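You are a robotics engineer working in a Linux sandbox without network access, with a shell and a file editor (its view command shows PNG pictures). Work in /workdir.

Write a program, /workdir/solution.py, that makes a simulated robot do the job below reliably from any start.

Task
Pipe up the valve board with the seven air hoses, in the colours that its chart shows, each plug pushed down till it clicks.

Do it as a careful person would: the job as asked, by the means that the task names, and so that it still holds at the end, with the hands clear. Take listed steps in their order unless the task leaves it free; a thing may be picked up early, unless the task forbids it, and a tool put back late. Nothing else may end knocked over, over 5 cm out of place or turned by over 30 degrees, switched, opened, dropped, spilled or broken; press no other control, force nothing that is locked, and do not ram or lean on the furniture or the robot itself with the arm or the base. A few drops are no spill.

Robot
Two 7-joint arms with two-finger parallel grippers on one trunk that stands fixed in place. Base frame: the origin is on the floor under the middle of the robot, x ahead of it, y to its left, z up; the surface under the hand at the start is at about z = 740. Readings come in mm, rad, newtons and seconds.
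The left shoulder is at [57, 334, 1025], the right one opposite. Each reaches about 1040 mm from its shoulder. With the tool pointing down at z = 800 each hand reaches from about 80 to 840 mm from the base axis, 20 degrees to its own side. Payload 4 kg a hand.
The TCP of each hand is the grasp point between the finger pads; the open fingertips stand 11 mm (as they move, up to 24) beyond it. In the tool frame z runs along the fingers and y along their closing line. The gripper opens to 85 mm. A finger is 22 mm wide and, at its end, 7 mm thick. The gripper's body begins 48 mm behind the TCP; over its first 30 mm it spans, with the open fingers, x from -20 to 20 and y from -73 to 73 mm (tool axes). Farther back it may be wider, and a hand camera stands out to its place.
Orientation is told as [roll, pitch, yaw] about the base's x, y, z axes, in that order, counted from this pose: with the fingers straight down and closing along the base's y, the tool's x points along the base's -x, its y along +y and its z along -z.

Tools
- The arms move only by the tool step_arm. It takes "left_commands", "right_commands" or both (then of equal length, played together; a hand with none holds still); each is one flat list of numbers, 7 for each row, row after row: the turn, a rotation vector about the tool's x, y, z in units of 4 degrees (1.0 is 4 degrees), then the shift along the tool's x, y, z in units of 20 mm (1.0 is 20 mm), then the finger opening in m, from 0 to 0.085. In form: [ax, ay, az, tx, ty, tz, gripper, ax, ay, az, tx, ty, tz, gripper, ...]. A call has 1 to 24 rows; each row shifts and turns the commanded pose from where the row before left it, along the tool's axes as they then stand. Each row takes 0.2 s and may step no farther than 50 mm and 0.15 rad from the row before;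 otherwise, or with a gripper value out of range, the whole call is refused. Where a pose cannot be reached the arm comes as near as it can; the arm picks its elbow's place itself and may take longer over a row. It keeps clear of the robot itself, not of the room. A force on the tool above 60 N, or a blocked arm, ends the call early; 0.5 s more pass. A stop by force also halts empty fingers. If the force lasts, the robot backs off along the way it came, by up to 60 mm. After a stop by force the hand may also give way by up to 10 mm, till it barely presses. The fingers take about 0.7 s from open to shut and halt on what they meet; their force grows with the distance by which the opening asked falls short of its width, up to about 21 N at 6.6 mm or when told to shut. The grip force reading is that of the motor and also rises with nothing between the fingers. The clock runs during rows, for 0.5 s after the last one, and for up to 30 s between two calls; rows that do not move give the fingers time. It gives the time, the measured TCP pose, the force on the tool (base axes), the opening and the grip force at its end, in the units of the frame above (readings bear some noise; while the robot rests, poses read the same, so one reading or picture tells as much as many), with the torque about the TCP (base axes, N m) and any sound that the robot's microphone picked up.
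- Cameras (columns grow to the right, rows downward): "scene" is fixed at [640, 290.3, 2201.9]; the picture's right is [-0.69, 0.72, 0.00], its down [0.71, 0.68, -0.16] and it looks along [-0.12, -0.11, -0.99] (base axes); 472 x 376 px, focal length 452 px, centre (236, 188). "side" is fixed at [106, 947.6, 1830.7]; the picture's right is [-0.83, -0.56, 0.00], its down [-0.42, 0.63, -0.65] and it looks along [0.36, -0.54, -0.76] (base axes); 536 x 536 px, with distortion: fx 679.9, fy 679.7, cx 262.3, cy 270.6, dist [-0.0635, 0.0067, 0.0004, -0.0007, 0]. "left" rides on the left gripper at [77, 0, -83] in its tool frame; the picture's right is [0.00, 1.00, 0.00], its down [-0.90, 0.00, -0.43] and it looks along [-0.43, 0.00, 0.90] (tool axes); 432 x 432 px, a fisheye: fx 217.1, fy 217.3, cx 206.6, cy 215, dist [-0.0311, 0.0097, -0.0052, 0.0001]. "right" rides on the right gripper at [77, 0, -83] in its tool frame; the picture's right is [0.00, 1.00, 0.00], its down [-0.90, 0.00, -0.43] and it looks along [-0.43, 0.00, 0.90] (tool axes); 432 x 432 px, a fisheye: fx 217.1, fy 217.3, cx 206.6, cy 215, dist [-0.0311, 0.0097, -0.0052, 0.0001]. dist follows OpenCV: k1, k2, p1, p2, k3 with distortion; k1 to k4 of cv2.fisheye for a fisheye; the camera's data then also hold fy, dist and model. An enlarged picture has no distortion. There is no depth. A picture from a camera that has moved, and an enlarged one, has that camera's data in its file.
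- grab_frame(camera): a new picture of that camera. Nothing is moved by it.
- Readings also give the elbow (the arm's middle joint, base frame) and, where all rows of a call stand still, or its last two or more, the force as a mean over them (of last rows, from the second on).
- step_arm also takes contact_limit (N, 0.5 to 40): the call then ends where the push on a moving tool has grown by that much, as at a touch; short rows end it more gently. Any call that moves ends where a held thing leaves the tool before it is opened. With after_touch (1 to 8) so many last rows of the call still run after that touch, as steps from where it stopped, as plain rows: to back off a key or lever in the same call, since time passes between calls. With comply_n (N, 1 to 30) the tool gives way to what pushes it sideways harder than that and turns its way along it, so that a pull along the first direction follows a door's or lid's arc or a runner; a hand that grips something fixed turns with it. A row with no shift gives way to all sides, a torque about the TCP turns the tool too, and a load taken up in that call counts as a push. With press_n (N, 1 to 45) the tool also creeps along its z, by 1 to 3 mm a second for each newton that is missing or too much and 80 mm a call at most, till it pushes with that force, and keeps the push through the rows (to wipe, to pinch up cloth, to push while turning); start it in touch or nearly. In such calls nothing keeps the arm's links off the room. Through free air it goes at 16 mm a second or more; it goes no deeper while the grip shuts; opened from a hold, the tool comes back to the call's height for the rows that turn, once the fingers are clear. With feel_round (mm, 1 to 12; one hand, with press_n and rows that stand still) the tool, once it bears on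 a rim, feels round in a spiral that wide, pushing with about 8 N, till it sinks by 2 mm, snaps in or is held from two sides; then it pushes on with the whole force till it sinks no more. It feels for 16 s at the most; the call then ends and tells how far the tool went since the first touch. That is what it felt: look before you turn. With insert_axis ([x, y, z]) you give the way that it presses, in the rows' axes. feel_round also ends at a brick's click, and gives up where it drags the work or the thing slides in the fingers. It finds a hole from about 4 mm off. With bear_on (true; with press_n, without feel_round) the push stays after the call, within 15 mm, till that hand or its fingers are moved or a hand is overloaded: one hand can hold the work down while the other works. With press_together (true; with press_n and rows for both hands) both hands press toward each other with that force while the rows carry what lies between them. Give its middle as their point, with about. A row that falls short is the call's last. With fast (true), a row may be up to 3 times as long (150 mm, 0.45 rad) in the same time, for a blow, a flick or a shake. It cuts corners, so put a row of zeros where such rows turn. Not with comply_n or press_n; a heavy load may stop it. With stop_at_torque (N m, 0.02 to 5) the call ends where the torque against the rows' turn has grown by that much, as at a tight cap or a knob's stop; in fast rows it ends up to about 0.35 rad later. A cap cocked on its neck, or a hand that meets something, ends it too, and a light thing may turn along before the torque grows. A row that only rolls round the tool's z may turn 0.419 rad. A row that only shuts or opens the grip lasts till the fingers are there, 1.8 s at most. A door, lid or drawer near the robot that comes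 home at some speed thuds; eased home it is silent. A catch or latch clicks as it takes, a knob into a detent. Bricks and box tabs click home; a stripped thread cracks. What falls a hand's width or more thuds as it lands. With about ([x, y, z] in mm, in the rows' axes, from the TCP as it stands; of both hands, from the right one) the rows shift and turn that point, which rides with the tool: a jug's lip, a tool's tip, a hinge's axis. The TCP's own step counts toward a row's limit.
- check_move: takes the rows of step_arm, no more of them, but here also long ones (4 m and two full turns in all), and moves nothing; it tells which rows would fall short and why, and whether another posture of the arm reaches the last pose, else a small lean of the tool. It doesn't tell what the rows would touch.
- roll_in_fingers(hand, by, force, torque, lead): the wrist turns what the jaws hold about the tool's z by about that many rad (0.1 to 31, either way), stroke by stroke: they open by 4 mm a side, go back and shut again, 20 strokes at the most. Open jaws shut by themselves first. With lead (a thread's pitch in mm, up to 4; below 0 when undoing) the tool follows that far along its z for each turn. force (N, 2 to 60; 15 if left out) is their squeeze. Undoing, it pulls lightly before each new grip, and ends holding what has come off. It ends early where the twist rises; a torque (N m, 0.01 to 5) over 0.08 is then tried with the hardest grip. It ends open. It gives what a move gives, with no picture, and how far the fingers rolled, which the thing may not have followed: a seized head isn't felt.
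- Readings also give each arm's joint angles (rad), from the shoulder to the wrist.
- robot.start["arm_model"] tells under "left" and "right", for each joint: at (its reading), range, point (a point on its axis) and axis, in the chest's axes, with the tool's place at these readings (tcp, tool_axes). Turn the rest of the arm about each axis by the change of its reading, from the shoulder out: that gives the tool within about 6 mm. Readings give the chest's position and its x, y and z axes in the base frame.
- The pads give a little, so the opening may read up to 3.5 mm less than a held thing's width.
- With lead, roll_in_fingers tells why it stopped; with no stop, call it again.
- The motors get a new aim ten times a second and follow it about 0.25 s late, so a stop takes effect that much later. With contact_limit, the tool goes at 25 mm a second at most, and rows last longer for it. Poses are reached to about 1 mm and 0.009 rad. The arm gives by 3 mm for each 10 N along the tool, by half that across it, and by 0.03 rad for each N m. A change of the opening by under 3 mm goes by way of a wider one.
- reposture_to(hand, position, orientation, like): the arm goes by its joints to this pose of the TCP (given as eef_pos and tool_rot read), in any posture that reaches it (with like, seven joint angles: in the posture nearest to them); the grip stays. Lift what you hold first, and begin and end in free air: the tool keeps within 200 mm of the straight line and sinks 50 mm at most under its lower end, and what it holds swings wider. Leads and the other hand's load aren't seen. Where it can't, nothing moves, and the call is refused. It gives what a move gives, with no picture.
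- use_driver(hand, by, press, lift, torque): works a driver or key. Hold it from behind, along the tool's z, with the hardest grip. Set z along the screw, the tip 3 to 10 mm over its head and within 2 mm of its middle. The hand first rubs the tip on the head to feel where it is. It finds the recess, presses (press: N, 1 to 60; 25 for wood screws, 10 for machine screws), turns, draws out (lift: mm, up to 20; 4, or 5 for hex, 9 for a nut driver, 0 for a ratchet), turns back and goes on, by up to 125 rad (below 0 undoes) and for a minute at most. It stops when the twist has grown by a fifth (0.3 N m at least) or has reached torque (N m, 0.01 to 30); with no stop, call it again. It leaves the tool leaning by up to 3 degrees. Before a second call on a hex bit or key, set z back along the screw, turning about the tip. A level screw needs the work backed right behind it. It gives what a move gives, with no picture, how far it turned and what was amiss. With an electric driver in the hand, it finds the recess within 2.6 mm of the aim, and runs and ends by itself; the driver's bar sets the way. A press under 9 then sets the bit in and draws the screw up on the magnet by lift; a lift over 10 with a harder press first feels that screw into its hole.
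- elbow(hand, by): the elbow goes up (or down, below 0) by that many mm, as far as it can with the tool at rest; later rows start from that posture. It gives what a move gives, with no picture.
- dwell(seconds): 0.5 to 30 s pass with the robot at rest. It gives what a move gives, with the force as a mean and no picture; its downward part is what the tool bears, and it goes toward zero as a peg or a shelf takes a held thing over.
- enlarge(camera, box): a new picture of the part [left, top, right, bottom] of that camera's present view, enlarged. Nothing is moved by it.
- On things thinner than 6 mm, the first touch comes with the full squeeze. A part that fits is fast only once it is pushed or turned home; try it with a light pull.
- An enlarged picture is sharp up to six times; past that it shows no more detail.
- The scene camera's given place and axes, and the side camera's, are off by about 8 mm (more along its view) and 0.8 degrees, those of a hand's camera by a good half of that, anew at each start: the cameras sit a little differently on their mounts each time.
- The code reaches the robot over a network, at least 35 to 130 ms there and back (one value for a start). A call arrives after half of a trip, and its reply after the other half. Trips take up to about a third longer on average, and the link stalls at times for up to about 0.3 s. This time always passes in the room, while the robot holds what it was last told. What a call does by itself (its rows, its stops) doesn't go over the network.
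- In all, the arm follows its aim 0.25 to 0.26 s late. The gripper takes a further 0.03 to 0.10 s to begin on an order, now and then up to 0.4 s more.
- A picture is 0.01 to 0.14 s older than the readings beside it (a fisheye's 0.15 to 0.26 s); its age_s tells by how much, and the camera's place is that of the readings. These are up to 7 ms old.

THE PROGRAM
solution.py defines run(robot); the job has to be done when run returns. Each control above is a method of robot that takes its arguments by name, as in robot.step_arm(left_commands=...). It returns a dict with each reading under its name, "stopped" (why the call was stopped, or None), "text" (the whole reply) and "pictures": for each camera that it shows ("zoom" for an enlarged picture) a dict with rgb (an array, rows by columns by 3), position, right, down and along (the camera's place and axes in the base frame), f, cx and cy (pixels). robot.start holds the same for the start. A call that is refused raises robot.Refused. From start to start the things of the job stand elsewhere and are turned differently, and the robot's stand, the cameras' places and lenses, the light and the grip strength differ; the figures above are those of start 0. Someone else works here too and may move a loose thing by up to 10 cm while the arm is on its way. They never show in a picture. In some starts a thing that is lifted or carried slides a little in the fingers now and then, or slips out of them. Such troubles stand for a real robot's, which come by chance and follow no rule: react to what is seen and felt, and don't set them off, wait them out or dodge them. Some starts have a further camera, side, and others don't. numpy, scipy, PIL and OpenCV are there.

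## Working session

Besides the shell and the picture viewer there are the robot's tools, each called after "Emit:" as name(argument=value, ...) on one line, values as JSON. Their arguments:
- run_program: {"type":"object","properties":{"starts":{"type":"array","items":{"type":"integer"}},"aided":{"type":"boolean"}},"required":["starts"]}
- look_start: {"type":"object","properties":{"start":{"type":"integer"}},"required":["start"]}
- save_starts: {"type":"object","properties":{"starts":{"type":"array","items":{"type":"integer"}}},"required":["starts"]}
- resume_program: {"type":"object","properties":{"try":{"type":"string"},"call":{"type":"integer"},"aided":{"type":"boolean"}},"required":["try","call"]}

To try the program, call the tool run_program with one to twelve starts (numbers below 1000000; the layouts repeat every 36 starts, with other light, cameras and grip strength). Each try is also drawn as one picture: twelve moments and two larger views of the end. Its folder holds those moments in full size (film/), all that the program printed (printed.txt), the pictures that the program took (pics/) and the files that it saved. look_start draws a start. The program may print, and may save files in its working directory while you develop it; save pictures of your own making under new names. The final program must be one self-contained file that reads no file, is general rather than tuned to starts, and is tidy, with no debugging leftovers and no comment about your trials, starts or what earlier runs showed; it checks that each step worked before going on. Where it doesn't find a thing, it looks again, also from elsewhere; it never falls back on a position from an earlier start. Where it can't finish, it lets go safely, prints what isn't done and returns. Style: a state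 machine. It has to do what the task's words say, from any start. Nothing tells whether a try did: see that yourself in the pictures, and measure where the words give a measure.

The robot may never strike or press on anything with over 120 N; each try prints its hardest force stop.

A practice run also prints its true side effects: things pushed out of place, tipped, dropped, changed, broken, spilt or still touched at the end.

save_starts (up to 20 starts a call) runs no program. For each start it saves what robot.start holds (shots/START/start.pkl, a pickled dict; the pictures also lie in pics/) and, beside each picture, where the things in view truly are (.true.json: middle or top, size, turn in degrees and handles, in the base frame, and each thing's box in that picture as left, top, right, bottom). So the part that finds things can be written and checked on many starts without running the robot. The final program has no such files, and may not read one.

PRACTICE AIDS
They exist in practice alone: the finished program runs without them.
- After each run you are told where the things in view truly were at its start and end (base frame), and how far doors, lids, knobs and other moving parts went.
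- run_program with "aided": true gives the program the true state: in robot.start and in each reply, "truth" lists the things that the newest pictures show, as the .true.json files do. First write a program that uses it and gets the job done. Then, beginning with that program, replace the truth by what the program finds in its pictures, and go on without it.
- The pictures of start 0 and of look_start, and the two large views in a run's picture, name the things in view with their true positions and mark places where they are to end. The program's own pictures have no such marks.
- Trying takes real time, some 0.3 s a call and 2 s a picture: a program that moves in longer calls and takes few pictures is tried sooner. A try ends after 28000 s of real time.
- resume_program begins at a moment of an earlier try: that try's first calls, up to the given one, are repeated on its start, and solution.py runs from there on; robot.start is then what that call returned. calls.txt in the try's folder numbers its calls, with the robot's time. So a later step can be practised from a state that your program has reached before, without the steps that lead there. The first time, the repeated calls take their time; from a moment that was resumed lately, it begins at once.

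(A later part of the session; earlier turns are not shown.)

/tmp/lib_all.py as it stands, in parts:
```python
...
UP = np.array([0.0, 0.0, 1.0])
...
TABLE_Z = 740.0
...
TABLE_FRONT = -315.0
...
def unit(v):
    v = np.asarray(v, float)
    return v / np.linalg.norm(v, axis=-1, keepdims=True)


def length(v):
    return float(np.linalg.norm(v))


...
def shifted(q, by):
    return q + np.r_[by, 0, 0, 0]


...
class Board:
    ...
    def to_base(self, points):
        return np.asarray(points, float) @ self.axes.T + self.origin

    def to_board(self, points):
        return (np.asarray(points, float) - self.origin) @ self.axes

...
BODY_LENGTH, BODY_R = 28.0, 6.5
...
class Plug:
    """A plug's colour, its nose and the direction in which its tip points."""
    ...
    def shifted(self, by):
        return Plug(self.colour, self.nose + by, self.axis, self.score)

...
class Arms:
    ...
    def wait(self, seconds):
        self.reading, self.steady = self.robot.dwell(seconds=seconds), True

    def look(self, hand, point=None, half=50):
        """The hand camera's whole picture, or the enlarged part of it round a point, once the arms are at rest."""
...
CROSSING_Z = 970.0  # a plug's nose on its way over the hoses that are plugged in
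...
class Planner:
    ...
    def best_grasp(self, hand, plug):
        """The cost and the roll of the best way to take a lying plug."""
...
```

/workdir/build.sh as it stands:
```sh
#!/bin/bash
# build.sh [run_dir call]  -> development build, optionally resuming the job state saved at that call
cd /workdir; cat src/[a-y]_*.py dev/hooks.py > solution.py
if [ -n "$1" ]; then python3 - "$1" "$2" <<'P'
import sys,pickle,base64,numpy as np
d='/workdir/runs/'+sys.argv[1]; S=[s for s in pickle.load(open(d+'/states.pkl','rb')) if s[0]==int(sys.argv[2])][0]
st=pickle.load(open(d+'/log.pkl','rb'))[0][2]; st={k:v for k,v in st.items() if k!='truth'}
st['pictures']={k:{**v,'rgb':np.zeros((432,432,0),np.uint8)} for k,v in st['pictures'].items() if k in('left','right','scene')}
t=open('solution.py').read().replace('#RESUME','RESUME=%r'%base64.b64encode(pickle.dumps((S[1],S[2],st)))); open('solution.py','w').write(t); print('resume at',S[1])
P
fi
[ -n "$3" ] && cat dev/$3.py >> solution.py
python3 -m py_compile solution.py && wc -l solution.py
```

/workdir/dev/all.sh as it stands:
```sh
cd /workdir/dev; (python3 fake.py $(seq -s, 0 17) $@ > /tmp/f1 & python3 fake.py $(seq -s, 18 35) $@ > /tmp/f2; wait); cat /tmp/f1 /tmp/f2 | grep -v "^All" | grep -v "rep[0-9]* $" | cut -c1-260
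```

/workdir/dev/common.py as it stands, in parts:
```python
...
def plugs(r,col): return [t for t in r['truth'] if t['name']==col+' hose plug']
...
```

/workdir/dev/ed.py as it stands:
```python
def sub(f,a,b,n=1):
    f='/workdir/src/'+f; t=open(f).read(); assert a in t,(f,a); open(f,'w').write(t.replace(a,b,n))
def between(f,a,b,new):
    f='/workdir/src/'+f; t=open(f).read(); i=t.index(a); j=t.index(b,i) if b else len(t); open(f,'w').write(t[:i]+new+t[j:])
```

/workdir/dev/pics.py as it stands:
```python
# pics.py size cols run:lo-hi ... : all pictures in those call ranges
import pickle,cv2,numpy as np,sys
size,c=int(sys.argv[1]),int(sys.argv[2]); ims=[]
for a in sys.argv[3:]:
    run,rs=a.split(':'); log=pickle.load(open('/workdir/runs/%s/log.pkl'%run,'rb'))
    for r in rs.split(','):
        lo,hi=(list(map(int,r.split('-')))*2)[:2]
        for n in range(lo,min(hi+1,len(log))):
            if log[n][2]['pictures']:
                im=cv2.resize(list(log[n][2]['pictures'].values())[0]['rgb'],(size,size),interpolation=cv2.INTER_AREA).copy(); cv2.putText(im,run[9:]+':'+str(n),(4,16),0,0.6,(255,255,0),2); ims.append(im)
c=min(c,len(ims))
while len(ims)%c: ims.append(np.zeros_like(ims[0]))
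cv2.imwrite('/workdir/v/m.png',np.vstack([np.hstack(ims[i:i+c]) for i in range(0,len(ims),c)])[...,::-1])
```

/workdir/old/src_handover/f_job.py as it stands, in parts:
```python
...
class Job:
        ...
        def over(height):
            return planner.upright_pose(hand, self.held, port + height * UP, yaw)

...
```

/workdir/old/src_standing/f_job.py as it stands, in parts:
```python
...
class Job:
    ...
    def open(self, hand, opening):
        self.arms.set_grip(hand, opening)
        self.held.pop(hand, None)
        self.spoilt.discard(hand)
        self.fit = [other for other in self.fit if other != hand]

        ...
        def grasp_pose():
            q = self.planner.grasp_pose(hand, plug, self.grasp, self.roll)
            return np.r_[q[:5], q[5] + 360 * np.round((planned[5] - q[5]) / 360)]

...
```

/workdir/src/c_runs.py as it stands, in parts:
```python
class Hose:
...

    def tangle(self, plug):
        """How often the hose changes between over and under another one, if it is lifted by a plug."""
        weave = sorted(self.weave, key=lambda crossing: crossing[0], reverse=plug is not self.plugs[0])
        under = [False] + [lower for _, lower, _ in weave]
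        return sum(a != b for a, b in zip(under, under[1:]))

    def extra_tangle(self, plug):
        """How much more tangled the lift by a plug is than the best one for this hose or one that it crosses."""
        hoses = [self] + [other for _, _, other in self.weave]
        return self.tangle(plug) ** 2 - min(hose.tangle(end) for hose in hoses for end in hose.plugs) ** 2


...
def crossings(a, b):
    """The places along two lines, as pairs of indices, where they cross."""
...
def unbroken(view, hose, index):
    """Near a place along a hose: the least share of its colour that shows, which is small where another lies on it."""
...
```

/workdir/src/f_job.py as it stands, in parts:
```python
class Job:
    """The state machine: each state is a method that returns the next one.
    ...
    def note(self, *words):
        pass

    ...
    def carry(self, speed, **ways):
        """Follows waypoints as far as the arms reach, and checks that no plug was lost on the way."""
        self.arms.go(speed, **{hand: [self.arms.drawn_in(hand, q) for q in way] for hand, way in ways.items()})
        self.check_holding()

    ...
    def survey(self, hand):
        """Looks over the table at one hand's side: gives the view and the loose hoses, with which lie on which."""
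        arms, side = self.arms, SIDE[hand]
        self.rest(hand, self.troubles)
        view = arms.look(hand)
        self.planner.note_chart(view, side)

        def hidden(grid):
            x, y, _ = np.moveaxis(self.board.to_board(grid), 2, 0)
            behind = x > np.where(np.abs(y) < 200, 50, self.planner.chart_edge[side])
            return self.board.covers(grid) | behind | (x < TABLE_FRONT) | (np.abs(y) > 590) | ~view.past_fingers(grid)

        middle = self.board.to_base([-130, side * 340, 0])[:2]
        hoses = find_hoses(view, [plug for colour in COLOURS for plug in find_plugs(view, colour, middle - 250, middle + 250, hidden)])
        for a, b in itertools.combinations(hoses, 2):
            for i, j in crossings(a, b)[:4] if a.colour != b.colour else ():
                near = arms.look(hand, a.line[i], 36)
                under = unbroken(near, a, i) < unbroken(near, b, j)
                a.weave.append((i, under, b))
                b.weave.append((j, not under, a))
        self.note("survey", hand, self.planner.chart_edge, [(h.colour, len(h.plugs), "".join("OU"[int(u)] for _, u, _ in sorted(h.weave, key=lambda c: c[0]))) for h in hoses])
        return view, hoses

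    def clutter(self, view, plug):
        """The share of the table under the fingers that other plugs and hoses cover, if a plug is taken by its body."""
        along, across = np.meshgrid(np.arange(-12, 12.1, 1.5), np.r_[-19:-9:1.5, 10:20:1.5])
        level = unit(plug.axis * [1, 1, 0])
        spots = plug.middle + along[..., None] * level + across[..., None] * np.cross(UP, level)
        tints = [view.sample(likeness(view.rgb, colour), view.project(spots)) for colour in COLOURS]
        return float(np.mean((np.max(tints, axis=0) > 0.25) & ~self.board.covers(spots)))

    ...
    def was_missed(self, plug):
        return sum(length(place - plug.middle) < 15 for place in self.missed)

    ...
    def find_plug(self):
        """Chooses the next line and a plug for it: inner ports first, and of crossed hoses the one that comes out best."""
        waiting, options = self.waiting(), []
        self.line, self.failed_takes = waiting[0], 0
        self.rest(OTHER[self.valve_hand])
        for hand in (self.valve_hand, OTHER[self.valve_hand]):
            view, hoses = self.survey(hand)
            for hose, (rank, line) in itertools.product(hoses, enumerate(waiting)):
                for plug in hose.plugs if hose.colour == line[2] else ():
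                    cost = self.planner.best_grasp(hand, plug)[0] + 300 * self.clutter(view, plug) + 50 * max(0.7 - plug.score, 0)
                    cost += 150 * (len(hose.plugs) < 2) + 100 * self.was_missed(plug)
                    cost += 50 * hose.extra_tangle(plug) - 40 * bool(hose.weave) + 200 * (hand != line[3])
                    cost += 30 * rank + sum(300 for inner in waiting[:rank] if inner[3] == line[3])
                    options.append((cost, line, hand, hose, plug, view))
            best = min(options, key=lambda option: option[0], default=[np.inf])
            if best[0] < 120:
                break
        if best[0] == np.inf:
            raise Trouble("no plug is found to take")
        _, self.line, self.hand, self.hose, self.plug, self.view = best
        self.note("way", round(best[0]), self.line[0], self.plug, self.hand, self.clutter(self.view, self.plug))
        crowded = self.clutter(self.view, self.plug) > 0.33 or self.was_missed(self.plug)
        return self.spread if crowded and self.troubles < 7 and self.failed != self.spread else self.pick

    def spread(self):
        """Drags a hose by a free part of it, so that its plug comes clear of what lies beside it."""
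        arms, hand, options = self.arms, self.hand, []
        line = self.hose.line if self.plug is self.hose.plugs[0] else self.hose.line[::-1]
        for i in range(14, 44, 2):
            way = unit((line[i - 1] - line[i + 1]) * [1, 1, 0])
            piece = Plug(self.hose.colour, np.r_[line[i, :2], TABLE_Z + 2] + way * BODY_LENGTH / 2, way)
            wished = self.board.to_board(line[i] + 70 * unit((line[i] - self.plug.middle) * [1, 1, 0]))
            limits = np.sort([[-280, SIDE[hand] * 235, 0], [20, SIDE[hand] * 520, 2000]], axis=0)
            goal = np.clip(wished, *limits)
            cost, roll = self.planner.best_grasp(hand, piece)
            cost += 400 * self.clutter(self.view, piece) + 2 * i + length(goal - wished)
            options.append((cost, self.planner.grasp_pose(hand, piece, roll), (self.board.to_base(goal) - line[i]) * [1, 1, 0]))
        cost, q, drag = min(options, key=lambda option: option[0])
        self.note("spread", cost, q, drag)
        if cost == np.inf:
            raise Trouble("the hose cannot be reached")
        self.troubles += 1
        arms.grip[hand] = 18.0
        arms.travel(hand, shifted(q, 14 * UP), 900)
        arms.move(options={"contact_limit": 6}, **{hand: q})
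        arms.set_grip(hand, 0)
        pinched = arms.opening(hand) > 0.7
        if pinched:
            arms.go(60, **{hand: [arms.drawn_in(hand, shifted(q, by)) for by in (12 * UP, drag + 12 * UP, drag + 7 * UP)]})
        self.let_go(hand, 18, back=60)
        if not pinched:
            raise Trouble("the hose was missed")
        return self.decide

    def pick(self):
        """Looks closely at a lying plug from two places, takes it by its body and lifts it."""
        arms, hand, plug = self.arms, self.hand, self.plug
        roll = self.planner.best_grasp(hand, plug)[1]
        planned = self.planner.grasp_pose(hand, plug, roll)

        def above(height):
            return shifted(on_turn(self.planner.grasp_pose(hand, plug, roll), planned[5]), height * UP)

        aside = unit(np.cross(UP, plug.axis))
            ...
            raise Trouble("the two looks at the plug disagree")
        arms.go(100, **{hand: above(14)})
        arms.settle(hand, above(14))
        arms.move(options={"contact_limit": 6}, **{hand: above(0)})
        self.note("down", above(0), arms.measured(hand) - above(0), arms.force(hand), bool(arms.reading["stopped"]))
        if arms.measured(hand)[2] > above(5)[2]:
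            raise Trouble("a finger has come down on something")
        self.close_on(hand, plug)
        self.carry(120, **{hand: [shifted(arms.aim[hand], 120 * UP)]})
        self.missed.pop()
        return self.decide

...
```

```bash
cd /workdir; cat > /tmp/e.py <<'E'
from ed import *
between('c_runs.py','    def tangle(self, plug):','    def extra_tangle','''    def line_from(self, plug):
        return self.line if plug is self.plugs[0] else self.line[::-1]

    def pinned_at(self):
        """The places where other hoses lie on this one."""
        return [self.line[i] for i, lower, _ in self.weave if lower]

    def burdened(self, plug):
        """Whether another hose lies on a plug or so near behind it that it would be carried off with it."""
        return any(length(place - near) < 3 for place in self.pinned_at() for near in self.line_from(plug)[:18])

    def tangle(self, plug):
        """How often the hose changes between over and under another one, if it is lifted by a plug."""
        weave = sorted(self.weave, key=lambda crossing: crossing[0], reverse=plug is not self.plugs[0])
        under = [False] + [lower for _, lower, _ in weave]
        return sum(a != b for a, b in zip(under, under[1:]))

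''')
between('f_job.py','''            for i, j in crossings(a, b)''','''        self.note("survey"''','''            alike = a.colour == b.colour
            for i, j in () if alike and len(a.plugs + b.plugs) < 4 else crossings(a, b)[:4]:
                near = arms.look(hand, a.line[i], 36)
                under = unbroken(near, a, i) < unbroken(near, b, j)
                a.weave.append((i, under or alike, b))
                b.weave.append((j, not under or alike, a))
''')
sub('f_job.py','cost += 150 * (len(hose.plugs) < 2) + 100 * self.was_missed(plug)','cost += 150 * (len(hose.plugs) < 2) + 100 * self.was_missed(plug) + 600 * hose.burdened(plug)')
between('f_job.py','''        """Drags a hose by a free part''','''        self.note("spread"''','''        """Pinches a hose behind its plug and draws it aside, so that the plug comes clear of what lies beside it."""
        arms, hand, plug, pinches, drags = self.arms, self.hand, self.plug, [], []
        line = self.hose.line_from(plug)
        for i in range(13, 40, 2):
            way = unit((line[i - 1] - line[i + 1]) * [1, 1, 0])
            piece = Plug(plug.colour, np.r_[line[i, :2], TABLE_Z + 2] + way * BODY_LENGTH / 2, way)
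            cost, roll = self.planner.best_grasp(hand, piece)
            pinches.append((cost + 400 * self.clutter(self.view, piece) + 4 * i, self.planner.grasp_pose(hand, piece, roll)))
        for distance, way in itertools.product((40, 70), map(heading, range(0, 360, 30))):
            swept = sum(self.clutter(self.view, plug.shifted(share * distance * way)) * share for share in (0.33, 0.67, 1))
            x, y, _ = self.board.to_board(line + distance * way).T
            stray = np.max([TABLE_FRONT + 50 - x, x - 40, 215 - np.abs(y), np.abs(y) - 540, 0 * x], axis=0)
            drags.append((300 * swept + 60 * abs(way @ plug.axis) + 0.5 * distance + 2 * stray.max(), distance * way))
        (cost, q), (_, drag) = (min(options, key=lambda option: option[0]) for options in (pinches, drags))
''')
sub('f_job.py','''        self.carry(120, **{hand: [shifted(arms.aim[hand], 120 * UP)]})
        self.missed.pop()''','''        over = np.mean(self.hose.pinned_at() or [arms.aim[hand][:3]], axis=0)
        self.carry(120, **{hand: [shifted(arms.aim[hand], 50 * UP), np.r_[over[:2], CROSSING_Z, arms.aim[hand][3:]]]})
        self.missed.pop()''')
sub('f_job.py','takes it by its body and lifts it."""','takes it by its body and lifts it over any hose that pins its own."""')
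E
./py /tmp/e.py; bash dev/all.sh | grep -v "j3 [0-9]* *$"; cat > dev/x7.py <<'E'

# first lift only: hoist to the station, put the hose away is not needed; survey the side with the other hand's help
_tk=Job.take
def take(self):
    self.arms.wait(3.0); self.note('peek2')
    p=self.robot._r.start['pictures']['scene']
    d=(self.board.to_base([-100,230,760])-p['position'])@np.column_stack([p[k] for k in('right','down','along')]); u,v=(np.array([p['cx'],p['cy']])+p['f']*d[:2]/d[2]).astype(int).tolist()
    h=list(self.held)[0]
    self.robot.enlarge(camera='scene',box=[u-100,max(v-100,0),u+100,max(v-100,0)+200])
    raise SystemExit
Job.take=take
E
python3 - <<'E'
import json,glob,numpy as np
# layouts in which neighbouring hoses' middles are close (likely crossed)
for st in range(36):
    H={}
    for f in glob.glob('/workdir/shots/%d/pics/*.true.json'%st):
        T=json.load(open(f)); T=T if isinstance(T,list) else T.get('things',T)
        for t in T:
            if 'air hose' in t['name']: H[tuple(t['centre'])]=t['name'][0]
    P=np.array(list(H)); d=np.linalg.norm(P[:,None,:2]-P[None,:,:2],axis=2)+999*np.eye(len(P))
    if d.min()<62: print(st,round(d.min()),end='; ')
E
```

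```text
0 [696. 112.] t738 cpu4 rep52 1B bring_to_valve elbowwall 1; P bring_to_valve elbowwall 1
18 [700.  68.] t743 cpu5 rep53  locate_board lj3 81;  locate_board ldev 180
2 52; 5 57; 7 37; 13 33; 14 54; 15 20; 17 27; 18 59; 20 42; 23 61; 24 37; 26 36; 27 47; 28 37; 31 45; 32 54; 
```

```bash
cd /workdir; ./build.sh; cp -r src old/src_033
```

```text
1760 solution.py
```

Emit:
run_program(starts=[41,49,50,51,53,56,59,60,62,63,67,68])

```text
start 41: the program ran to its end; ended at 1146 s after 759 calls; force stops 0; side effects: none; picture: runs/033_start41/film.png
truly, at the start (base frame, mm): red air hose middle [327.0, 366.0, 743.0]; red hose plug middle [337.0, 253.0, 746.0], turned -165.0 degrees; red hose plug middle [376.0, 264.0, 746.0], turned 16.0 degrees; blue air hose middle [476.0, 378.0, 745.0]; blue hose plug middle [445.0, 267.0, 746.0], turned -8.0 degrees; blue hose plug middle [484.0, 266.0, 746.0], turned -6.0 degrees; blue air hose middle [479.0, -336.0, 743.0]; blue hose plug middle [467.0, -223.0, 746.0], turned 176.0 degrees; blue hose plug middle [507.0, -226.0, 746.0], turned -4.0 degrees; blue air hose middle [617.0, 404.0, 743.0]; blue hose plug middle [603.0, 291.0, 746.0], turned -177.0 degrees; blue hose plug middle [643.0, 294.0, 746.0], turned 4.0 degrees; white air hose middle [394.0, -335.0, 743.0]; white hose plug middle [386.0, -221.0, 746.0], turned 174.0 degrees; white hose plug middle [425.0, -225.0, 746.0], turned 174.0 degrees; white air hose middle [527.0, 403.0, 744.0]
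truly, at the end (base frame, mm): red air hose middle [543.0, 124.0, 824.0]; red hose plug middle [480.0, 165.0, 808.0], turned 95.0 degrees; red hose plug middle [604.0, 165.0, 800.0], turned 166.0 degrees; blue air hose middle [527.0, -8.0, 833.0]; blue hose plug middle [604.0, 10.0, 800.0], turned 79.0 degrees; blue hose plug middle [505.0, 90.0, 810.0], turned 43.0 degrees; blue air hose middle [542.0, -50.0, 844.0]; blue hose plug middle [505.0, -110.0, 810.0], turned 106.0 degrees; blue hose plug middle [603.0, -90.0, 800.0], turned 14.0 degrees; blue air hose middle [602.0, 10.0, 846.0]; blue hose plug middle [604.0, 110.0, 800.0], turned 76.0 degrees; blue hose plug middle [505.0, -10.0, 810.0], turned 96.0 degrees; white air hose middle [543.0, -72.0, 847.0]; white hose plug middle [460.0, -110.0, 810.0], turned 98.0 degrees; white hose plug middle [604.0, -130.0, 800.0], turned 15.0 degrees; white air hose middle [531.0, -4.0, 823.0]
Trouble in release: a hand was stopped on its way: stopped in row 3 (right hand): the force on the tool changed by as much as was asked; the commanded pose now lies on the row's line, as far along as the tool got
All seven hoses are plugged in.

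start 49: the program ran to its end; ended at 1392 s after 857 calls; force stops 0; side effects: none; picture: runs/033_start49/film.png
truly, at the start (base frame, mm): red air hose middle [461.0, 443.0, 743.0]; red hose plug middle [421.0, 337.0, 746.0], turned 169.0 degrees; red hose plug middle [460.0, 330.0, 746.0], turned -10.0 degrees; blue air hose middle [527.0, 450.0, 743.0]; blue hose plug middle [500.0, 340.0, 746.0], turned 176.0 degrees; blue hose plug middle [540.0, 337.0, 746.0], turned -3.0 degrees; blue air hose middle [441.0, -293.0, 744.0]; blue hose plug middle [476.0, -185.0, 746.0], turned 150.0 degrees; blue hose plug middle [518.0, -206.0, 746.0], turned 149.0 degrees; blue air hose middle [650.0, 423.0, 744.0]; blue hose plug middle [667.0, 315.0, 746.0], turned 18.0 degrees; blue hose plug middle [704.0, 319.0, 746.0], turned 20.0 degrees; white air hose middle [418.0, -316.0, 744.0]; white hose plug middle [387.0, -200.0, 746.0], turned -168.0 degrees; white hose plug middle [420.0, -210.0, 747.0], turned -155.0 degrees; white air hose middle [595.0, 419.0, 743.0]
truly, at the end (base frame, mm): red air hose middle [586.0, 169.0, 841.0]; red hose plug middle [530.0, 215.0, 808.0], turned 99.0 degrees; red hose plug middle [654.0, 215.0, 799.0], turned 165.0 degrees; blue air hose middle [619.0, 65.0, 862.0]; blue hose plug middle [554.0, 40.0, 810.0], turned 101.0 degrees; blue hose plug middle [654.0, 160.0, 800.0], turned 164.0 degrees; blue air hose middle [584.0, -19.0, 850.0]; blue hose plug middle [556.0, -60.0, 810.0], turned 80.0 degrees; blue hose plug middle [654.0, -40.0, 800.0], turned 13.0 degrees; blue air hose middle [580.0, 67.0, 820.0]; blue hose plug middle [555.0, 140.0, 810.0], turned 71.0 degrees; blue hose plug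 middle [653.0, 60.0, 800.0], turned 165.0 degrees; white air hose middle [582.0, 112.0, 825.0]; white hose plug middle [470.0, 140.0, 810.0], turned 107.0 degrees; white hose plug middle [654.0, 20.0, 799.0], turned 2.0 degrees; white air hose middle [566.0, 56.0, 829.0]
Trouble in spread: the hose was missed
Trouble in pick: a finger has come down on something
Trouble in pick: a finger has come down on something
All seven hoses are plugged in.

start 50: the program ran to its end; ended at 1214 s after 835 calls; force stops 0; side effects: none; picture: runs/033_start50/film.png
truly, at the start (base frame, mm): red air hose middle [475.0, 428.0, 743.0]; red hose plug middle [404.0, 341.0, 746.0], turned -25.0 degrees; red hose plug middle [444.0, 317.0, 746.0], turned 151.0 degrees; blue air hose middle [507.0, 471.0, 744.0]; blue hose plug middle [498.0, 358.0, 747.0], turned -9.0 degrees; blue hose plug middle [549.0, 362.0, 746.0], turned 12.0 degrees; blue air hose middle [564.0, -276.0, 743.0]; blue hose plug middle [550.0, -162.0, 746.0], turned 176.0 degrees; blue hose plug middle [590.0, -165.0, 746.0], turned -3.0 degrees; blue air hose middle [664.0, 453.0, 743.0]; blue hose plug middle [667.0, 340.0, 746.0], turned -169.0 degrees; blue hose plug middle [706.0, 348.0, 746.0], turned 12.0 degrees; white air hose middle [501.0, -324.0, 743.0]; white hose plug middle [452.0, -221.0, 746.0], turned -165.0 degrees; white hose plug middle [490.0, -211.0, 746.0], turned -165.0 degrees; white air hose middle [586.0, 459.0, 743.0]
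truly, at the end (base frame, mm): red air hose middle [585.0, 168.0, 841.0]; red hose plug middle [530.0, 215.0, 808.0], turned 94.0 degrees; red hose plug middle [653.0, 215.0, 800.0], turned 164.0 degrees; blue air hose middle [582.0, 69.0, 823.0]; blue hose plug middle [555.0, 140.0, 810.0], turned 71.0 degrees; blue hose plug middle [654.0, 60.0, 800.0], turned 165.0 degrees; blue air hose middle [592.0, 2.0, 849.0]; blue hose plug middle [554.0, -60.0, 810.0], turned 114.0 degrees; blue hose plug middle [654.0, -40.0, 800.0], turned 11.0 degrees; blue air hose middle [653.0, 62.0, 856.0]; blue hose plug middle [654.0, 160.0, 800.0], turned 85.0 degrees; blue hose plug middle [555.0, 40.0, 810.0], turned 86.0 degrees; white air hose middle [580.0, 110.0, 830.0]; white hose plug middle [470.0, 140.0, 810.0], turned 127.0 degrees; white hose plug middle [654.0, 20.0, 800.0], turned 4.0 degrees; white air hose middle [596.0, 26.0, 851.0]
Trouble in change_places: a hand was stopped on its way: stopped in row 21 (right hand): the held thing left the tool; the commanded pose is now the measured one
All seven hoses are plugged in.

start 51: the program ran to its end; ended at 1285 s after 829 calls; force stops 0; side effects: none; picture: runs/033_start51/film.png
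truly, at the start (base frame, mm): red air hose middle [514.0, 395.0, 745.0]; red hose plug middle [453.0, 300.0, 747.0], turned 169.0 degrees; red hose plug middle [495.0, 281.0, 747.0], turned 172.0 degrees; blue air hose middle [512.0, 374.0, 744.0]; blue hose plug middle [536.0, 250.0, 746.0], turned -164.0 degrees; blue hose plug middle [577.0, 296.0, 746.0], turned -160.0 degrees; blue air hose middle [565.0, -332.0, 743.0]; blue hose plug middle [573.0, -219.0, 746.0], turned 165.0 degrees; blue hose plug middle [612.0, -228.0, 746.0], turned -14.0 degrees; blue air hose middle [701.0, 358.0, 743.0]; blue hose plug middle [705.0, 245.0, 746.0], turned -168.0 degrees; blue hose plug middle [744.0, 253.0, 746.0], turned 13.0 degrees; white air hose middle [453.0, -330.0, 743.0]; white hose plug middle [430.0, -219.0, 746.0], turned -179.0 degrees; white hose plug middle [470.0, -218.0, 746.0], turned -179.0 degrees; white air hose middle [619.0, 396.0, 743.0]
truly, at the end (base frame, mm): red air hose middle [645.0, 114.0, 853.0]; red hose plug middle [704.0, 165.0, 800.0], turned -20.0 degrees; red hose plug middle [580.0, 165.0, 808.0], turned -129.0 degrees; blue air hose middle [668.0, 18.0, 824.0]; blue hose plug middle [605.0, -10.0, 810.0], turned 105.0 degrees; blue hose plug middle [703.0, 110.0, 800.0], turned 168.0 degrees; blue air hose middle [667.0, -55.0, 823.0]; blue hose plug middle [605.0, -110.0, 810.0], turned 95.0 degrees; blue hose plug middle [704.0, -90.0, 800.0], turned 4.0 degrees; blue air hose middle [696.0, 89.0, 827.0]; blue hose plug middle [704.0, 10.0, 800.0], turned 102.0 degrees; blue hose plug middle [605.0, 90.0, 810.0], turned 67.0 degrees; white air hose middle [638.0, 65.0, 846.0]; white hose plug middle [520.0, 90.0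, 810.0], turned 99.0 degrees; white hose plug middle [704.0, -30.0, 799.0], turned -6.0 degrees; white air hose middle [650.0, -23.0, 843.0]
Trouble in bring_to_valve: a hand was stopped on its way: stopped in row 12 (right hand): the held thing left the tool; the commanded pose is now the measured one
All seven hoses are plugged in.

start 53: the program ran to its end; ended at 1264 s after 813 calls; force stops 0; side effects: none; picture: runs/033_start53/film.png
truly, at the start (base frame, mm): red air hose middle [445.0, 418.0, 743.0]; red hose plug middle [430.0, 305.0, 746.0], turned -178.0 degrees; red hose plug middle [470.0, 307.0, 746.0], turned 3.0 degrees; blue air hose middle [514.0, 411.0, 743.0]; blue hose plug middle [519.0, 298.0, 746.0], turned -168.0 degrees; blue hose plug middle [558.0, 306.0, 746.0], turned 13.0 degrees; blue air hose middle [591.0, -324.0, 743.0]; blue hose plug middle [566.0, -213.0, 746.0], turned -178.0 degrees; blue hose plug middle [606.0, -211.0, 746.0], turned 3.0 degrees; blue air hose middle [655.0, 439.0, 745.0]; blue hose plug middle [705.0, 337.0, 747.0], turned -132.0 degrees; blue hose plug middle [743.0, 366.0, 747.0], turned -132.0 degrees; white air hose middle [465.0, -302.0, 743.0]; white hose plug middle [473.0, -189.0, 746.0], turned 165.0 degrees; white hose plug middle [512.0, -199.0, 746.0], turned 165.0 degrees; white air hose middle [678.0, 424.0, 744.0]
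truly, at the end (base frame, mm): red air hose middle [634.0, 173.0, 841.0]; red hose plug middle [579.0, 215.0, 808.0], turned 125.0 degrees; red hose plug middle [704.0, 215.0, 800.0], turned 174.0 degrees; blue air hose middle [694.0, 139.0, 827.0]; blue hose plug middle [704.0, 60.0, 800.0], turned 109.0 degrees; blue hose plug middle [605.0, 140.0, 810.0], turned 67.0 degrees; blue air hose middle [642.0, 2.0, 850.0]; blue hose plug middle [604.0, -60.0, 810.0], turned 108.0 degrees; blue hose plug middle [704.0, -40.0, 800.0], turned 2.0 degrees; blue air hose middle [703.0, 63.0, 859.0]; blue hose plug middle [704.0, 160.0, 800.0], turned 96.0 degrees; blue hose plug middle [605.0, 41.0, 810.0], turned 86.0 degrees; white air hose middle [635.0, 117.0, 846.0]; white hose plug middle [520.0, 140.0, 810.0], turned 124.0 degrees; white hose plug middle [704.0, 20.0, 800.0], turned -7.0 degrees; white air hose middle [652.0, 29.0, 848.0]
Trouble in release: a hand was stopped on its way: stopped in row 2 (right hand): the force on the tool changed by as much as was asked; the commanded pose now lies on the row's line, as far along as the tool got
All seven hoses are plugged in.

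start 56: the program ran to its end; ended at 1422 s after 907 calls; force stops 0; side effects: none; picture: runs/033_start56/film.png
truly, at the start (base frame, mm): red air hose middle [403.0, 409.0, 743.0]; red hose plug middle [371.0, 300.0, 746.0], turned 173.0 degrees; red hose plug middle [410.0, 295.0, 746.0], turned -6.0 degrees; blue air hose middle [501.0, 410.0, 745.0]; blue hose plug middle [450.0, 307.0, 746.0], turned 165.0 degrees; blue hose plug middle [488.0, 300.0, 746.0], turned 162.0 degrees; blue air hose middle [512.0, -310.0, 743.0]; blue hose plug middle [499.0, -197.0, 746.0], turned 176.0 degrees; blue hose plug middle [539.0, -200.0, 746.0], turned -3.0 degrees; blue air hose middle [703.0, 441.0, 743.0]; blue hose plug middle [669.0, 335.0, 746.0], turned 165.0 degrees; blue hose plug middle [707.0, 325.0, 746.0], turned -14.0 degrees; white air hose middle [440.0, -316.0, 743.0]; white hose plug middle [397.0, -211.0, 746.0], turned -168.0 degrees; white hose plug middle [437.0, -203.0, 746.0], turned -169.0 degrees; white air hose middle [543.0, 410.0, 743.0]
truly, at the end (base frame, mm): red air hose middle [535.0, 168.0, 840.0]; red hose plug middle [479.0, 214.0, 808.0], turned 94.0 degrees; red hose plug middle [604.0, 215.0, 800.0], turned 168.0 degrees; blue air hose middle [527.0, 76.0, 819.0]; blue hose plug middle [505.0, 140.0, 810.0], turned 93.0 degrees; blue hose plug middle [604.0, 60.0, 800.0], turned 164.0 degrees; blue air hose middle [573.0, -22.0, 903.0]; blue hose plug middle [604.0, -40.0, 800.0], turned 97.0 degrees; blue hose plug middle [505.0, -60.0, 810.0], turned 105.0 degrees; blue air hose middle [604.0, 66.0, 864.0]; blue hose plug middle [604.0, 160.0, 800.0], turned 77.0 degrees; blue hose plug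 middle [505.0, 40.0, 810.0], turned 97.0 degrees; white air hose middle [529.0, 90.0, 840.0]; white hose plug middle [419.0, 140.0, 810.0], turned 118.0 degrees; white hose plug middle [604.0, 20.0, 800.0], turned 14.0 degrees; white air hose middle [549.0, 28.0, 865.0]
Trouble in push_home: the plug does not click into SLIDE BACK
Trouble in push_home: the plug does not click into SLIDE BACK
Trouble in enter: the plug does not find SLIDE BACK
All seven hoses are plugged in.

start 59: the program ran to its end; ended at 1306 s after 974 calls; force stops 0; side effects: none; picture: runs/033_start59/film.png
truly, at the start (base frame, mm): red air hose middle [394.0, 305.0, 743.0]; red hose plug middle [362.0, 196.0, 746.0], turned 172.0 degrees; red hose plug middle [402.0, 191.0, 746.0], turned -6.0 degrees; blue air hose middle [455.0, 308.0, 743.0]; blue hose plug middle [441.0, 195.0, 746.0], turned -177.0 degrees; blue hose plug middle [481.0, 197.0, 746.0], turned 4.0 degrees; blue air hose middle [539.0, -409.0, 743.0]; blue hose plug middle [487.0, -307.0, 746.0], turned -163.0 degrees; blue hose plug middle [526.0, -296.0, 746.0], turned 17.0 degrees; blue air hose middle [623.0, 362.0, 743.0]; blue hose plug middle [597.0, 247.0, 746.0], turned 1.0 degrees; blue hose plug middle [637.0, 253.0, 746.0], turned -3.0 degrees; white air hose middle [354.0, -403.0, 743.0]; white hose plug middle [381.0, -292.0, 746.0], turned 156.0 degrees; white hose plug middle [417.0, -309.0, 746.0], turned 156.0 degrees; white air hose middle [561.0, 361.0, 743.0]
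truly, at the end (base frame, mm): red air hose middle [536.0, 67.0, 840.0]; red hose plug middle [480.0, 115.0, 808.0], turned 87.0 degrees; red hose plug middle [604.0, 115.0, 800.0], turned 165.0 degrees; blue air hose middle [602.0, -41.0, 850.0]; blue hose plug middle [604.0, 60.0, 800.0], turned 81.0 degrees; blue hose plug middle [505.0, -60.0, 810.0], turned 79.0 degrees; blue air hose middle [543.0, -102.0, 844.0]; blue hose plug middle [506.0, -160.0, 810.0], turned 88.0 degrees; blue hose plug middle [604.0, -140.0, 800.0], turned 14.0 degrees; blue air hose middle [528.0, -27.0, 821.0]; blue hose plug middle [505.0, 40.0, 810.0], turned 81.0 degrees; blue hose plug middle [604.0, -39.0, 800.0], turned 163.0 degrees; white air hose middle [520.0, -152.0, 830.0]; white hose plug middle [460.0, -160.0, 810.0], turned 67.0 degrees; white hose plug middle [604.0, -180.0, 800.0], turned 16.0 degrees; white air hose middle [546.0, -73.0, 841.0]
All seven hoses are plugged in.

start 60: the program ran to its end; ended at 1321 s after 917 calls; force stops 0; side effects: none; picture: runs/033_start60/film.png
truly, at the start (base frame, mm): red air hose middle [382.0, 323.0, 743.0]; red hose plug middle [359.0, 213.0, 746.0], turned -2.0 degrees; red hose plug middle [397.0, 210.0, 746.0], turned -1.0 degrees; blue air hose middle [419.0, 319.0, 745.0]; blue hose plug middle [463.0, 207.0, 746.0], turned 27.0 degrees; blue hose plug middle [483.0, 239.0, 746.0], turned 20.0 degrees; blue air hose middle [482.0, -407.0, 743.0]; blue hose plug middle [496.0, -294.0, 746.0], turned 162.0 degrees; blue hose plug middle [534.0, -305.0, 746.0], turned -17.0 degrees; blue air hose middle [651.0, 301.0, 743.0]; blue hose plug middle [625.0, 191.0, 746.0], turned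 177.0 degrees; blue hose plug middle [665.0, 189.0, 746.0], turned -2.0 degrees; white air hose middle [361.0, -426.0, 743.0]; white hose plug middle [395.0, -317.0, 746.0], turned 152.0 degrees; white hose plug middle [430.0, -336.0, 746.0], turned 152.0 degrees; white air hose middle [520.0, 320.0, 743.0]
truly, at the end (base frame, mm): red air hose middle [537.0, 68.0, 852.0]; red hose plug middle [480.0, 115.0, 808.0], turned 89.0 degrees; red hose plug middle [604.0, 115.0, 800.0], turned 166.0 degrees; blue air hose middle [530.0, -32.0, 821.0]; blue hose plug middle [505.0, 40.0, 810.0], turned 60.0 degrees; blue hose plug middle [604.0, -39.0, 800.0], turned 164.0 degrees; blue air hose middle [542.0, -102.0, 857.0]; blue hose plug middle [504.0, -160.0, 810.0], turned 98.0 degrees; blue hose plug middle [604.0, -140.0, 800.0], turned 11.0 degrees; blue air hose middle [575.0, -39.0, 861.0]; blue hose plug middle [504.0, -60.0, 810.0], turned 78.0 degrees; blue hose plug middle [604.0, 61.0, 800.0], turned 163.0 degrees; white air hose middle [544.0, -123.0, 855.0]; white hose plug middle [460.0, -159.0, 810.0], turned 94.0 degrees; white hose plug middle [604.0, -180.0, 800.0], turned 14.0 degrees; white air hose middle [529.0, -60.0, 847.0]
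All seven hoses are plugged in.

start 62: the program ran to its end; ended at 1467 s after 1019 calls; force stops 0; side effects: none; picture: runs/033_start62/film.png
truly, at the start (base frame, mm): red air hose middle [519.0, 430.0, 745.0]; red hose plug middle [459.0, 330.0, 746.0], turned 147.0 degrees; red hose plug middle [487.0, 334.0, 748.0], turned -50.0 degrees; blue air hose middle [549.0, 449.0, 744.0]; blue hose plug middle [535.0, 343.0, 746.0], turned 6.0 degrees; blue hose plug middle [570.0, 332.0, 746.0], turned 2.0 degrees; blue air hose middle [644.0, -277.0, 743.0]; blue hose plug middle [595.0, -175.0, 746.0], turned -165.0 degrees; blue hose plug middle [633.0, -164.0, 746.0], turned 16.0 degrees; blue air hose middle [724.0, 441.0, 743.0]; blue hose plug middle [700.0, 330.0, 746.0], turned 177.0 degrees; blue hose plug middle [739.0, 329.0, 746.0], turned -2.0 degrees; white air hose middle [491.0, -327.0, 743.0]; white hose plug middle [475.0, -214.0, 746.0], turned 178.0 degrees; white hose plug middle [515.0, -216.0, 746.0], turned 178.0 degrees; white air hose middle [633.0, 465.0, 743.0]
truly, at the end (base frame, mm): red air hose middle [628.0, 426.0, 745.0]; red hose plug middle [549.0, 354.0, 747.0], turned -39.0 degrees; red hose plug middle [567.0, 335.0, 748.0], turned -133.0 degrees; blue air hose middle [633.0, 65.0, 824.0]; blue hose plug middle [704.0, 60.0, 800.0], turned -176.0 degrees; blue air hose middle [658.0, 5.0, 863.0]; blue hose plug middle [605.0, -59.0, 810.0], turned 108.0 degrees; blue hose plug middle [704.0, -39.0, 800.0], turned -3.0 degrees; blue air hose middle [705.0, 63.0, 858.0]; blue hose plug middle [704.0, 160.0, 800.0], turned 93.0 degrees; blue hose plug middle [605.0, 40.0, 810.0], turned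 88.0 degrees; white air hose middle [640.0, 125.0, 849.0]; white air hose middle [648.0, 27.0, 853.0]; white hose plug middle [704.0, 120.0, 800.0], turned 81.0 degrees; white hose plug middle [540.0, 40.0, 810.0], turned 81.0 degrees; white air hose middle [648.0, -77.0, 903.0]
Trouble in pick: a finger has come down on something
Trouble in pick: a finger has come down on something
Trouble in pick: a finger has come down on something
Trouble in pick: a finger has come down on something
Trouble in pick: a finger has come down on something
Trouble in pick: a finger has come down on something
Trouble in pick: a finger has come down on something
Trouble in pick: a finger has come down on something
Trouble in pick: a finger has come down on something
Trouble in pick: a finger has come down on something
Trouble in pick: the plug is not where it lay
Not plugged in: P, AIR

start 63: the program ran to its end; ended at 1239 s after 783 calls; force stops 0; side effects: none; picture: runs/033_start63/film.png
truly, at the start (base frame, mm): red air hose middle [380.0, 297.0, 744.0]; red hose plug middle [370.0, 182.0, 746.0], turned -177.0 degrees; red hose plug middle [409.0, 189.0, 746.0], turned 4.0 degrees; blue air hose middle [424.0, 314.0, 744.0]; blue hose plug middle [454.0, 205.0, 746.0], turned 22.0 degrees; blue hose plug middle [488.0, 221.0, 746.0], turned 24.0 degrees; blue air hose middle [509.0, -395.0, 745.0]; blue hose plug middle [472.0, -287.0, 746.0], turned -172.0 degrees; blue hose plug middle [510.0, -281.0, 746.0], turned -171.0 degrees; blue air hose middle [687.0, 357.0, 743.0]; blue hose plug middle [626.0, 262.0, 746.0], turned 155.0 degrees; blue hose plug middle [663.0, 246.0, 746.0], turned -23.0 degrees; white air hose middle [391.0,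 -434.0, 743.0]; white hose plug middle [363.0, -324.0, 746.0], turned -176.0 degrees; white hose plug middle [403.0, -321.0, 746.0], turned -176.0 degrees; white air hose middle [553.0, 330.0, 743.0]
truly, at the end (base frame, mm): red air hose middle [544.0, 73.0, 823.0]; red hose plug middle [480.0, 115.0, 808.0], turned 84.0 degrees; red hose plug middle [604.0, 115.0, 800.0], turned 165.0 degrees; blue air hose middle [528.0, -56.0, 825.0]; blue hose plug middle [604.0, -40.0, 800.0], turned 76.0 degrees; blue hose plug middle [505.0, 40.0, 810.0], turned 57.0 degrees; blue air hose middle [539.0, -104.0, 835.0]; blue hose plug middle [604.0, -140.0, 800.0], turned -174.0 degrees; blue hose plug middle [505.0, -160.0, 810.0], turned -90.0 degrees; blue air hose middle [602.0, -42.0, 839.0]; blue hose plug middle [604.0, 60.0, 800.0], turned 81.0 degrees; blue hose plug middle [505.0, -60.0, 810.0], turned 78.0 degrees; white air hose middle [535.0, -126.0, 837.0]; white hose plug middle [459.0, -160.0, 810.0], turned 86.0 degrees; white hose plug middle [604.0, -180.0, 800.0], turned 13.0 degrees; white air hose middle [532.0, -48.0, 815.0]
All seven hoses are plugged in.

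start 67: the program ran to its end; ended at 1218 s after 763 calls; force stops 0; side effects: none; picture: runs/033_start67/film.png
truly, at the start (base frame, mm): red air hose middle [361.0, 351.0, 743.0]; red hose plug middle [327.0, 243.0, 746.0], turned 172.0 degrees; red hose plug middle [367.0, 238.0, 746.0], turned -7.0 degrees; blue air hose middle [452.0, 342.0, 743.0]; blue hose plug middle [440.0, 229.0, 746.0], turned -177.0 degrees; blue hose plug middle [480.0, 232.0, 746.0], turned 4.0 degrees; blue air hose middle [504.0, -404.0, 744.0]; blue hose plug middle [494.0, -291.0, 747.0], turned -139.0 degrees; blue hose plug middle [532.0, -293.0, 746.0], turned -1.0 degrees; blue air hose middle [685.0, 320.0, 743.0]; blue hose plug middle [625.0, 225.0, 746.0], turned 158.0 degrees; blue hose plug middle [662.0, 208.0, 746.0], turned -21.0 degrees; white air hose middle [466.0, -377.0, 744.0]; white hose plug middle [403.0, -283.0, 746.0], turned -157.0 degrees; white hose plug middle [438.0, -266.0, 746.0], turned -156.0 degrees; white air hose middle [536.0, 313.0, 743.0]
truly, at the end (base frame, mm): red air hose middle [536.0, 70.0, 841.0]; red hose plug middle [480.0, 116.0, 808.0], turned 102.0 degrees; red hose plug middle [604.0, 115.0, 800.0], turned 165.0 degrees; blue air hose middle [598.0, 42.0, 840.0]; blue hose plug middle [604.0, -40.0, 800.0], turned 86.0 degrees; blue hose plug middle [505.0, 40.0, 810.0], turned 59.0 degrees; blue air hose middle [543.0, -100.0, 842.0]; blue hose plug middle [506.0, -160.0, 810.0], turned 101.0 degrees; blue hose plug middle [604.0, -140.0, 800.0], turned 11.0 degrees; blue air hose middle [602.0, -41.0, 849.0]; blue hose plug middle [604.0, 60.0, 800.0], turned 86.0 degrees; blue hose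 plug middle [505.0, -60.0, 810.0], turned 75.0 degrees; white air hose middle [538.0, 27.0, 845.0]; white hose plug middle [604.0, -80.0, 800.0], turned 91.0 degrees; white hose plug middle [420.0, 40.0, 809.0], turned 139.0 degrees; white air hose middle [549.0, -74.0, 844.0]
All seven hoses are plugged in.

start 68: the program ran to its end; ended at 1206 s after 793 calls; force stops 0; side effects: none; picture: runs/033_start68/film.png
truly, at the start (base frame, mm): red air hose middle [297.0, 350.0, 741.0]; red hose plug middle [325.0, 239.0, 746.0], turned -155.0 degrees; red hose plug middle [361.0, 256.0, 746.0], turned -155.0 degrees; blue air hose middle [494.0, 357.0, 744.0]; blue hose plug middle [434.0, 263.0, 746.0], turned -22.0 degrees; blue hose plug middle [470.0, 245.0, 746.0], turned -18.0 degrees; blue air hose middle [493.0, -384.0, 743.0]; blue hose plug middle [486.0, -270.0, 746.0], turned 173.0 degrees; blue hose plug middle [526.0, -275.0, 746.0], turned -6.0 degrees; blue air hose middle [615.0, 392.0, 743.0]; blue hose plug middle [615.0, 278.0, 746.0], turned -171.0 degrees; blue hose plug middle [654.0, 285.0, 746.0], turned 10.0 degrees; white air hose middle [363.0, -361.0, 743.0]; white hose plug middle [391.0, -251.0, 746.0], turned 155.0 degrees; white hose plug middle [428.0, -267.0, 746.0], turned 155.0 degrees; white air hose middle [534.0, 394.0, 744.0]
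truly, at the end (base frame, mm): red air hose middle [525.0, 145.0, 842.0]; red hose plug middle [479.0, 165.0, 808.0], turned 112.0 degrees; red hose plug middle [604.0, 165.0, 800.0], turned 165.0 degrees; blue air hose middle [546.0, -9.0, 842.0]; blue hose plug middle [604.0, 10.0, 800.0], turned 102.0 degrees; blue hose plug middle [505.0, 90.0, 810.0], turned 41.0 degrees; blue air hose middle [574.0, -87.0, 907.0]; blue hose plug middle [604.0, -90.0, 800.0], turned 101.0 degrees; blue hose plug middle [504.0, -110.0, 810.0], turned 104.0 degrees; blue air hose middle [601.0, 8.0, 849.0]; blue hose plug middle [604.0, 110.0, 800.0], turned 75.0 degrees; blue hose plug middle [505.0, -10.0, 810.0], turned 88.0 degrees; white air hose middle [534.0, 58.0, 839.0]; white hose plug middle [420.0, 90.0, 810.0], turned 121.0 degrees; white hose plug middle [604.0, -30.0, 800.0], turned 16.0 degrees; white air hose middle [541.0, 5.0, 871.0]
All seven hoses are plugged in.
```

```bash
cd /workdir; cat > dev/w.sh <<'E'
#!/bin/bash
# w.sh run from to: surveys, ways, troubles
grep "survey\| way \|heard: [^s]\|TROUB\| spread [0-9]\| down \|second look" /workdir/runs/$1/notes.txt | sed -E "s/ +/ /g; s/^ ?([0-9]+) [0-9.]+ [0-9]+/\1/; s/\{.*\}//; s/[',]//g; s/; the comm.*//" | awk -v a=${2:-0} -v b=${3:-99999} '$1+0>=a && $1+0<=b' | cut -c1-${W:-125}
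E
chmod +x dev/w.sh; dev/w.sh 033_start62 560 920 | grep -v "survey right" | head -36; python3 dev/pics.py 240 6 033_start62:28-28,760-845
```

```text
666 survey left  [(red 2 ) (white 1 )]
666 way 69 P <red [484.6 321.2 746.5] az-100 dip0 s0.67> left 0.23
672 second look <red [485.8 322.1 749. ] az-101 dip-5 s0.98>
676 down [488.6 336.3 767. 0. 0. 78.9] [ 0.8 0.6 9.6 0.1 -0.1 -0.3] [0.8 0. 0.8] True
676 TROUBLE a finger has come down on something
682 survey left  [(red 2 ) (red 1 ) (red 1 )]
682 way 118 P <red [463. 336.3 746.5] az-130 dip0 s0.58> left 0.37
682 spread 52.0 [497.4 381. 764.8 0. 0. 50.7] [ 60.6 -35. 0. ]
694 survey left  [(red 2 ) (white 1 ) (red 1 ) (red 1 )]
694 way 86 P <red [536.2 291.8 746.5] az-110 dip0 s0.63> left 0.27
700 second look <red [536.8 292.9 749.7] az-111 dip-7 s0.94>
702 down [542. 306.5 767.7 0. 0. 69.3] [ 0.1 -0.3 9.3 0.1 0. -0.1] [ 0.2 -0.1 0.6] True
702 TROUBLE a finger has come down on something
708 survey left  [(red 2 ) (white 1 ) (white 1 ) (red 1 )]
708 way 110 P <red [516.8 308. 746.5] az-140 dip0 s0.64> left 0.36
708 spread 52.0 [559.6 346.1 764.8 0. 0. 43. ] [-35. 60.6 0. ]
720 survey left  [(red 2 ) (white 1 ) (red 1 )]
720 way 79 P <red [493.5 360.4 746.5] az-120 dip0 s0.63> left 0.25
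727 second look <red [493.4 360.2 750.1] az-119 dip-7 s0.97>
731 down [500.6 372.9 768.1 0. 0. 60.5] [-1. -0.5 8.6 0. 0. 0.2] [ 0.1 -0.7 0.8] True
731 TROUBLE a finger has come down on something
737 survey left  [(red 2 ) (white 1 ) (red 1 )]
737 way 100 P <red [473.4 380.5 746.5] az-150 dip0 s0.64> left 0.29
744 second look <red [475.7 381.9 746.5] az-153 dip0 s1.00>
748 down [488.2 388.3 764.8 0. 0. 27.3] [ 0. -0.5 12.5 -0.1 -0.2 0.4] [-0.2 0.3 1.5] True
748 TROUBLE a finger has come down on something
754 survey left  [(red 2 ) (white 1 ) (white 1 ) (red 1 )]
757 way 40 3B <white [ 721.3 -173.7 746.5] az80 dip-0 s1.08> right 0.0
763 second look <white [ 721.6 -175.3 747. ] az79 dip-1 s0.97>
767 down [ 719. -189.2 765. 0. 0. -100.7] [ 0.6 -0. -0.3 -0.3 0. -0.3] [ 0.4 0.2 -0.8] False
769 refused right [ 714.1 -190.2 1411.2 0. 55. -160. ] it found no way there; nothing moved
867 survey left  [(red 2 ) (white 1 ) (red 1 )]
867 way 78 P <red [492. 360.4 746.5] az-120 dip0 s0.68> left 0.26
873 second look <red [492.5 360.7 750.8] az-120 dip-9 s0.97>
876 down [500. 373.3 768.8 0. 0. 59.6] [ 0.7 0.1 7.9 0.4 -0.1 0.1] [0.3 0.1 0.9] True
876 TROUBLE a finger has come down on something
```

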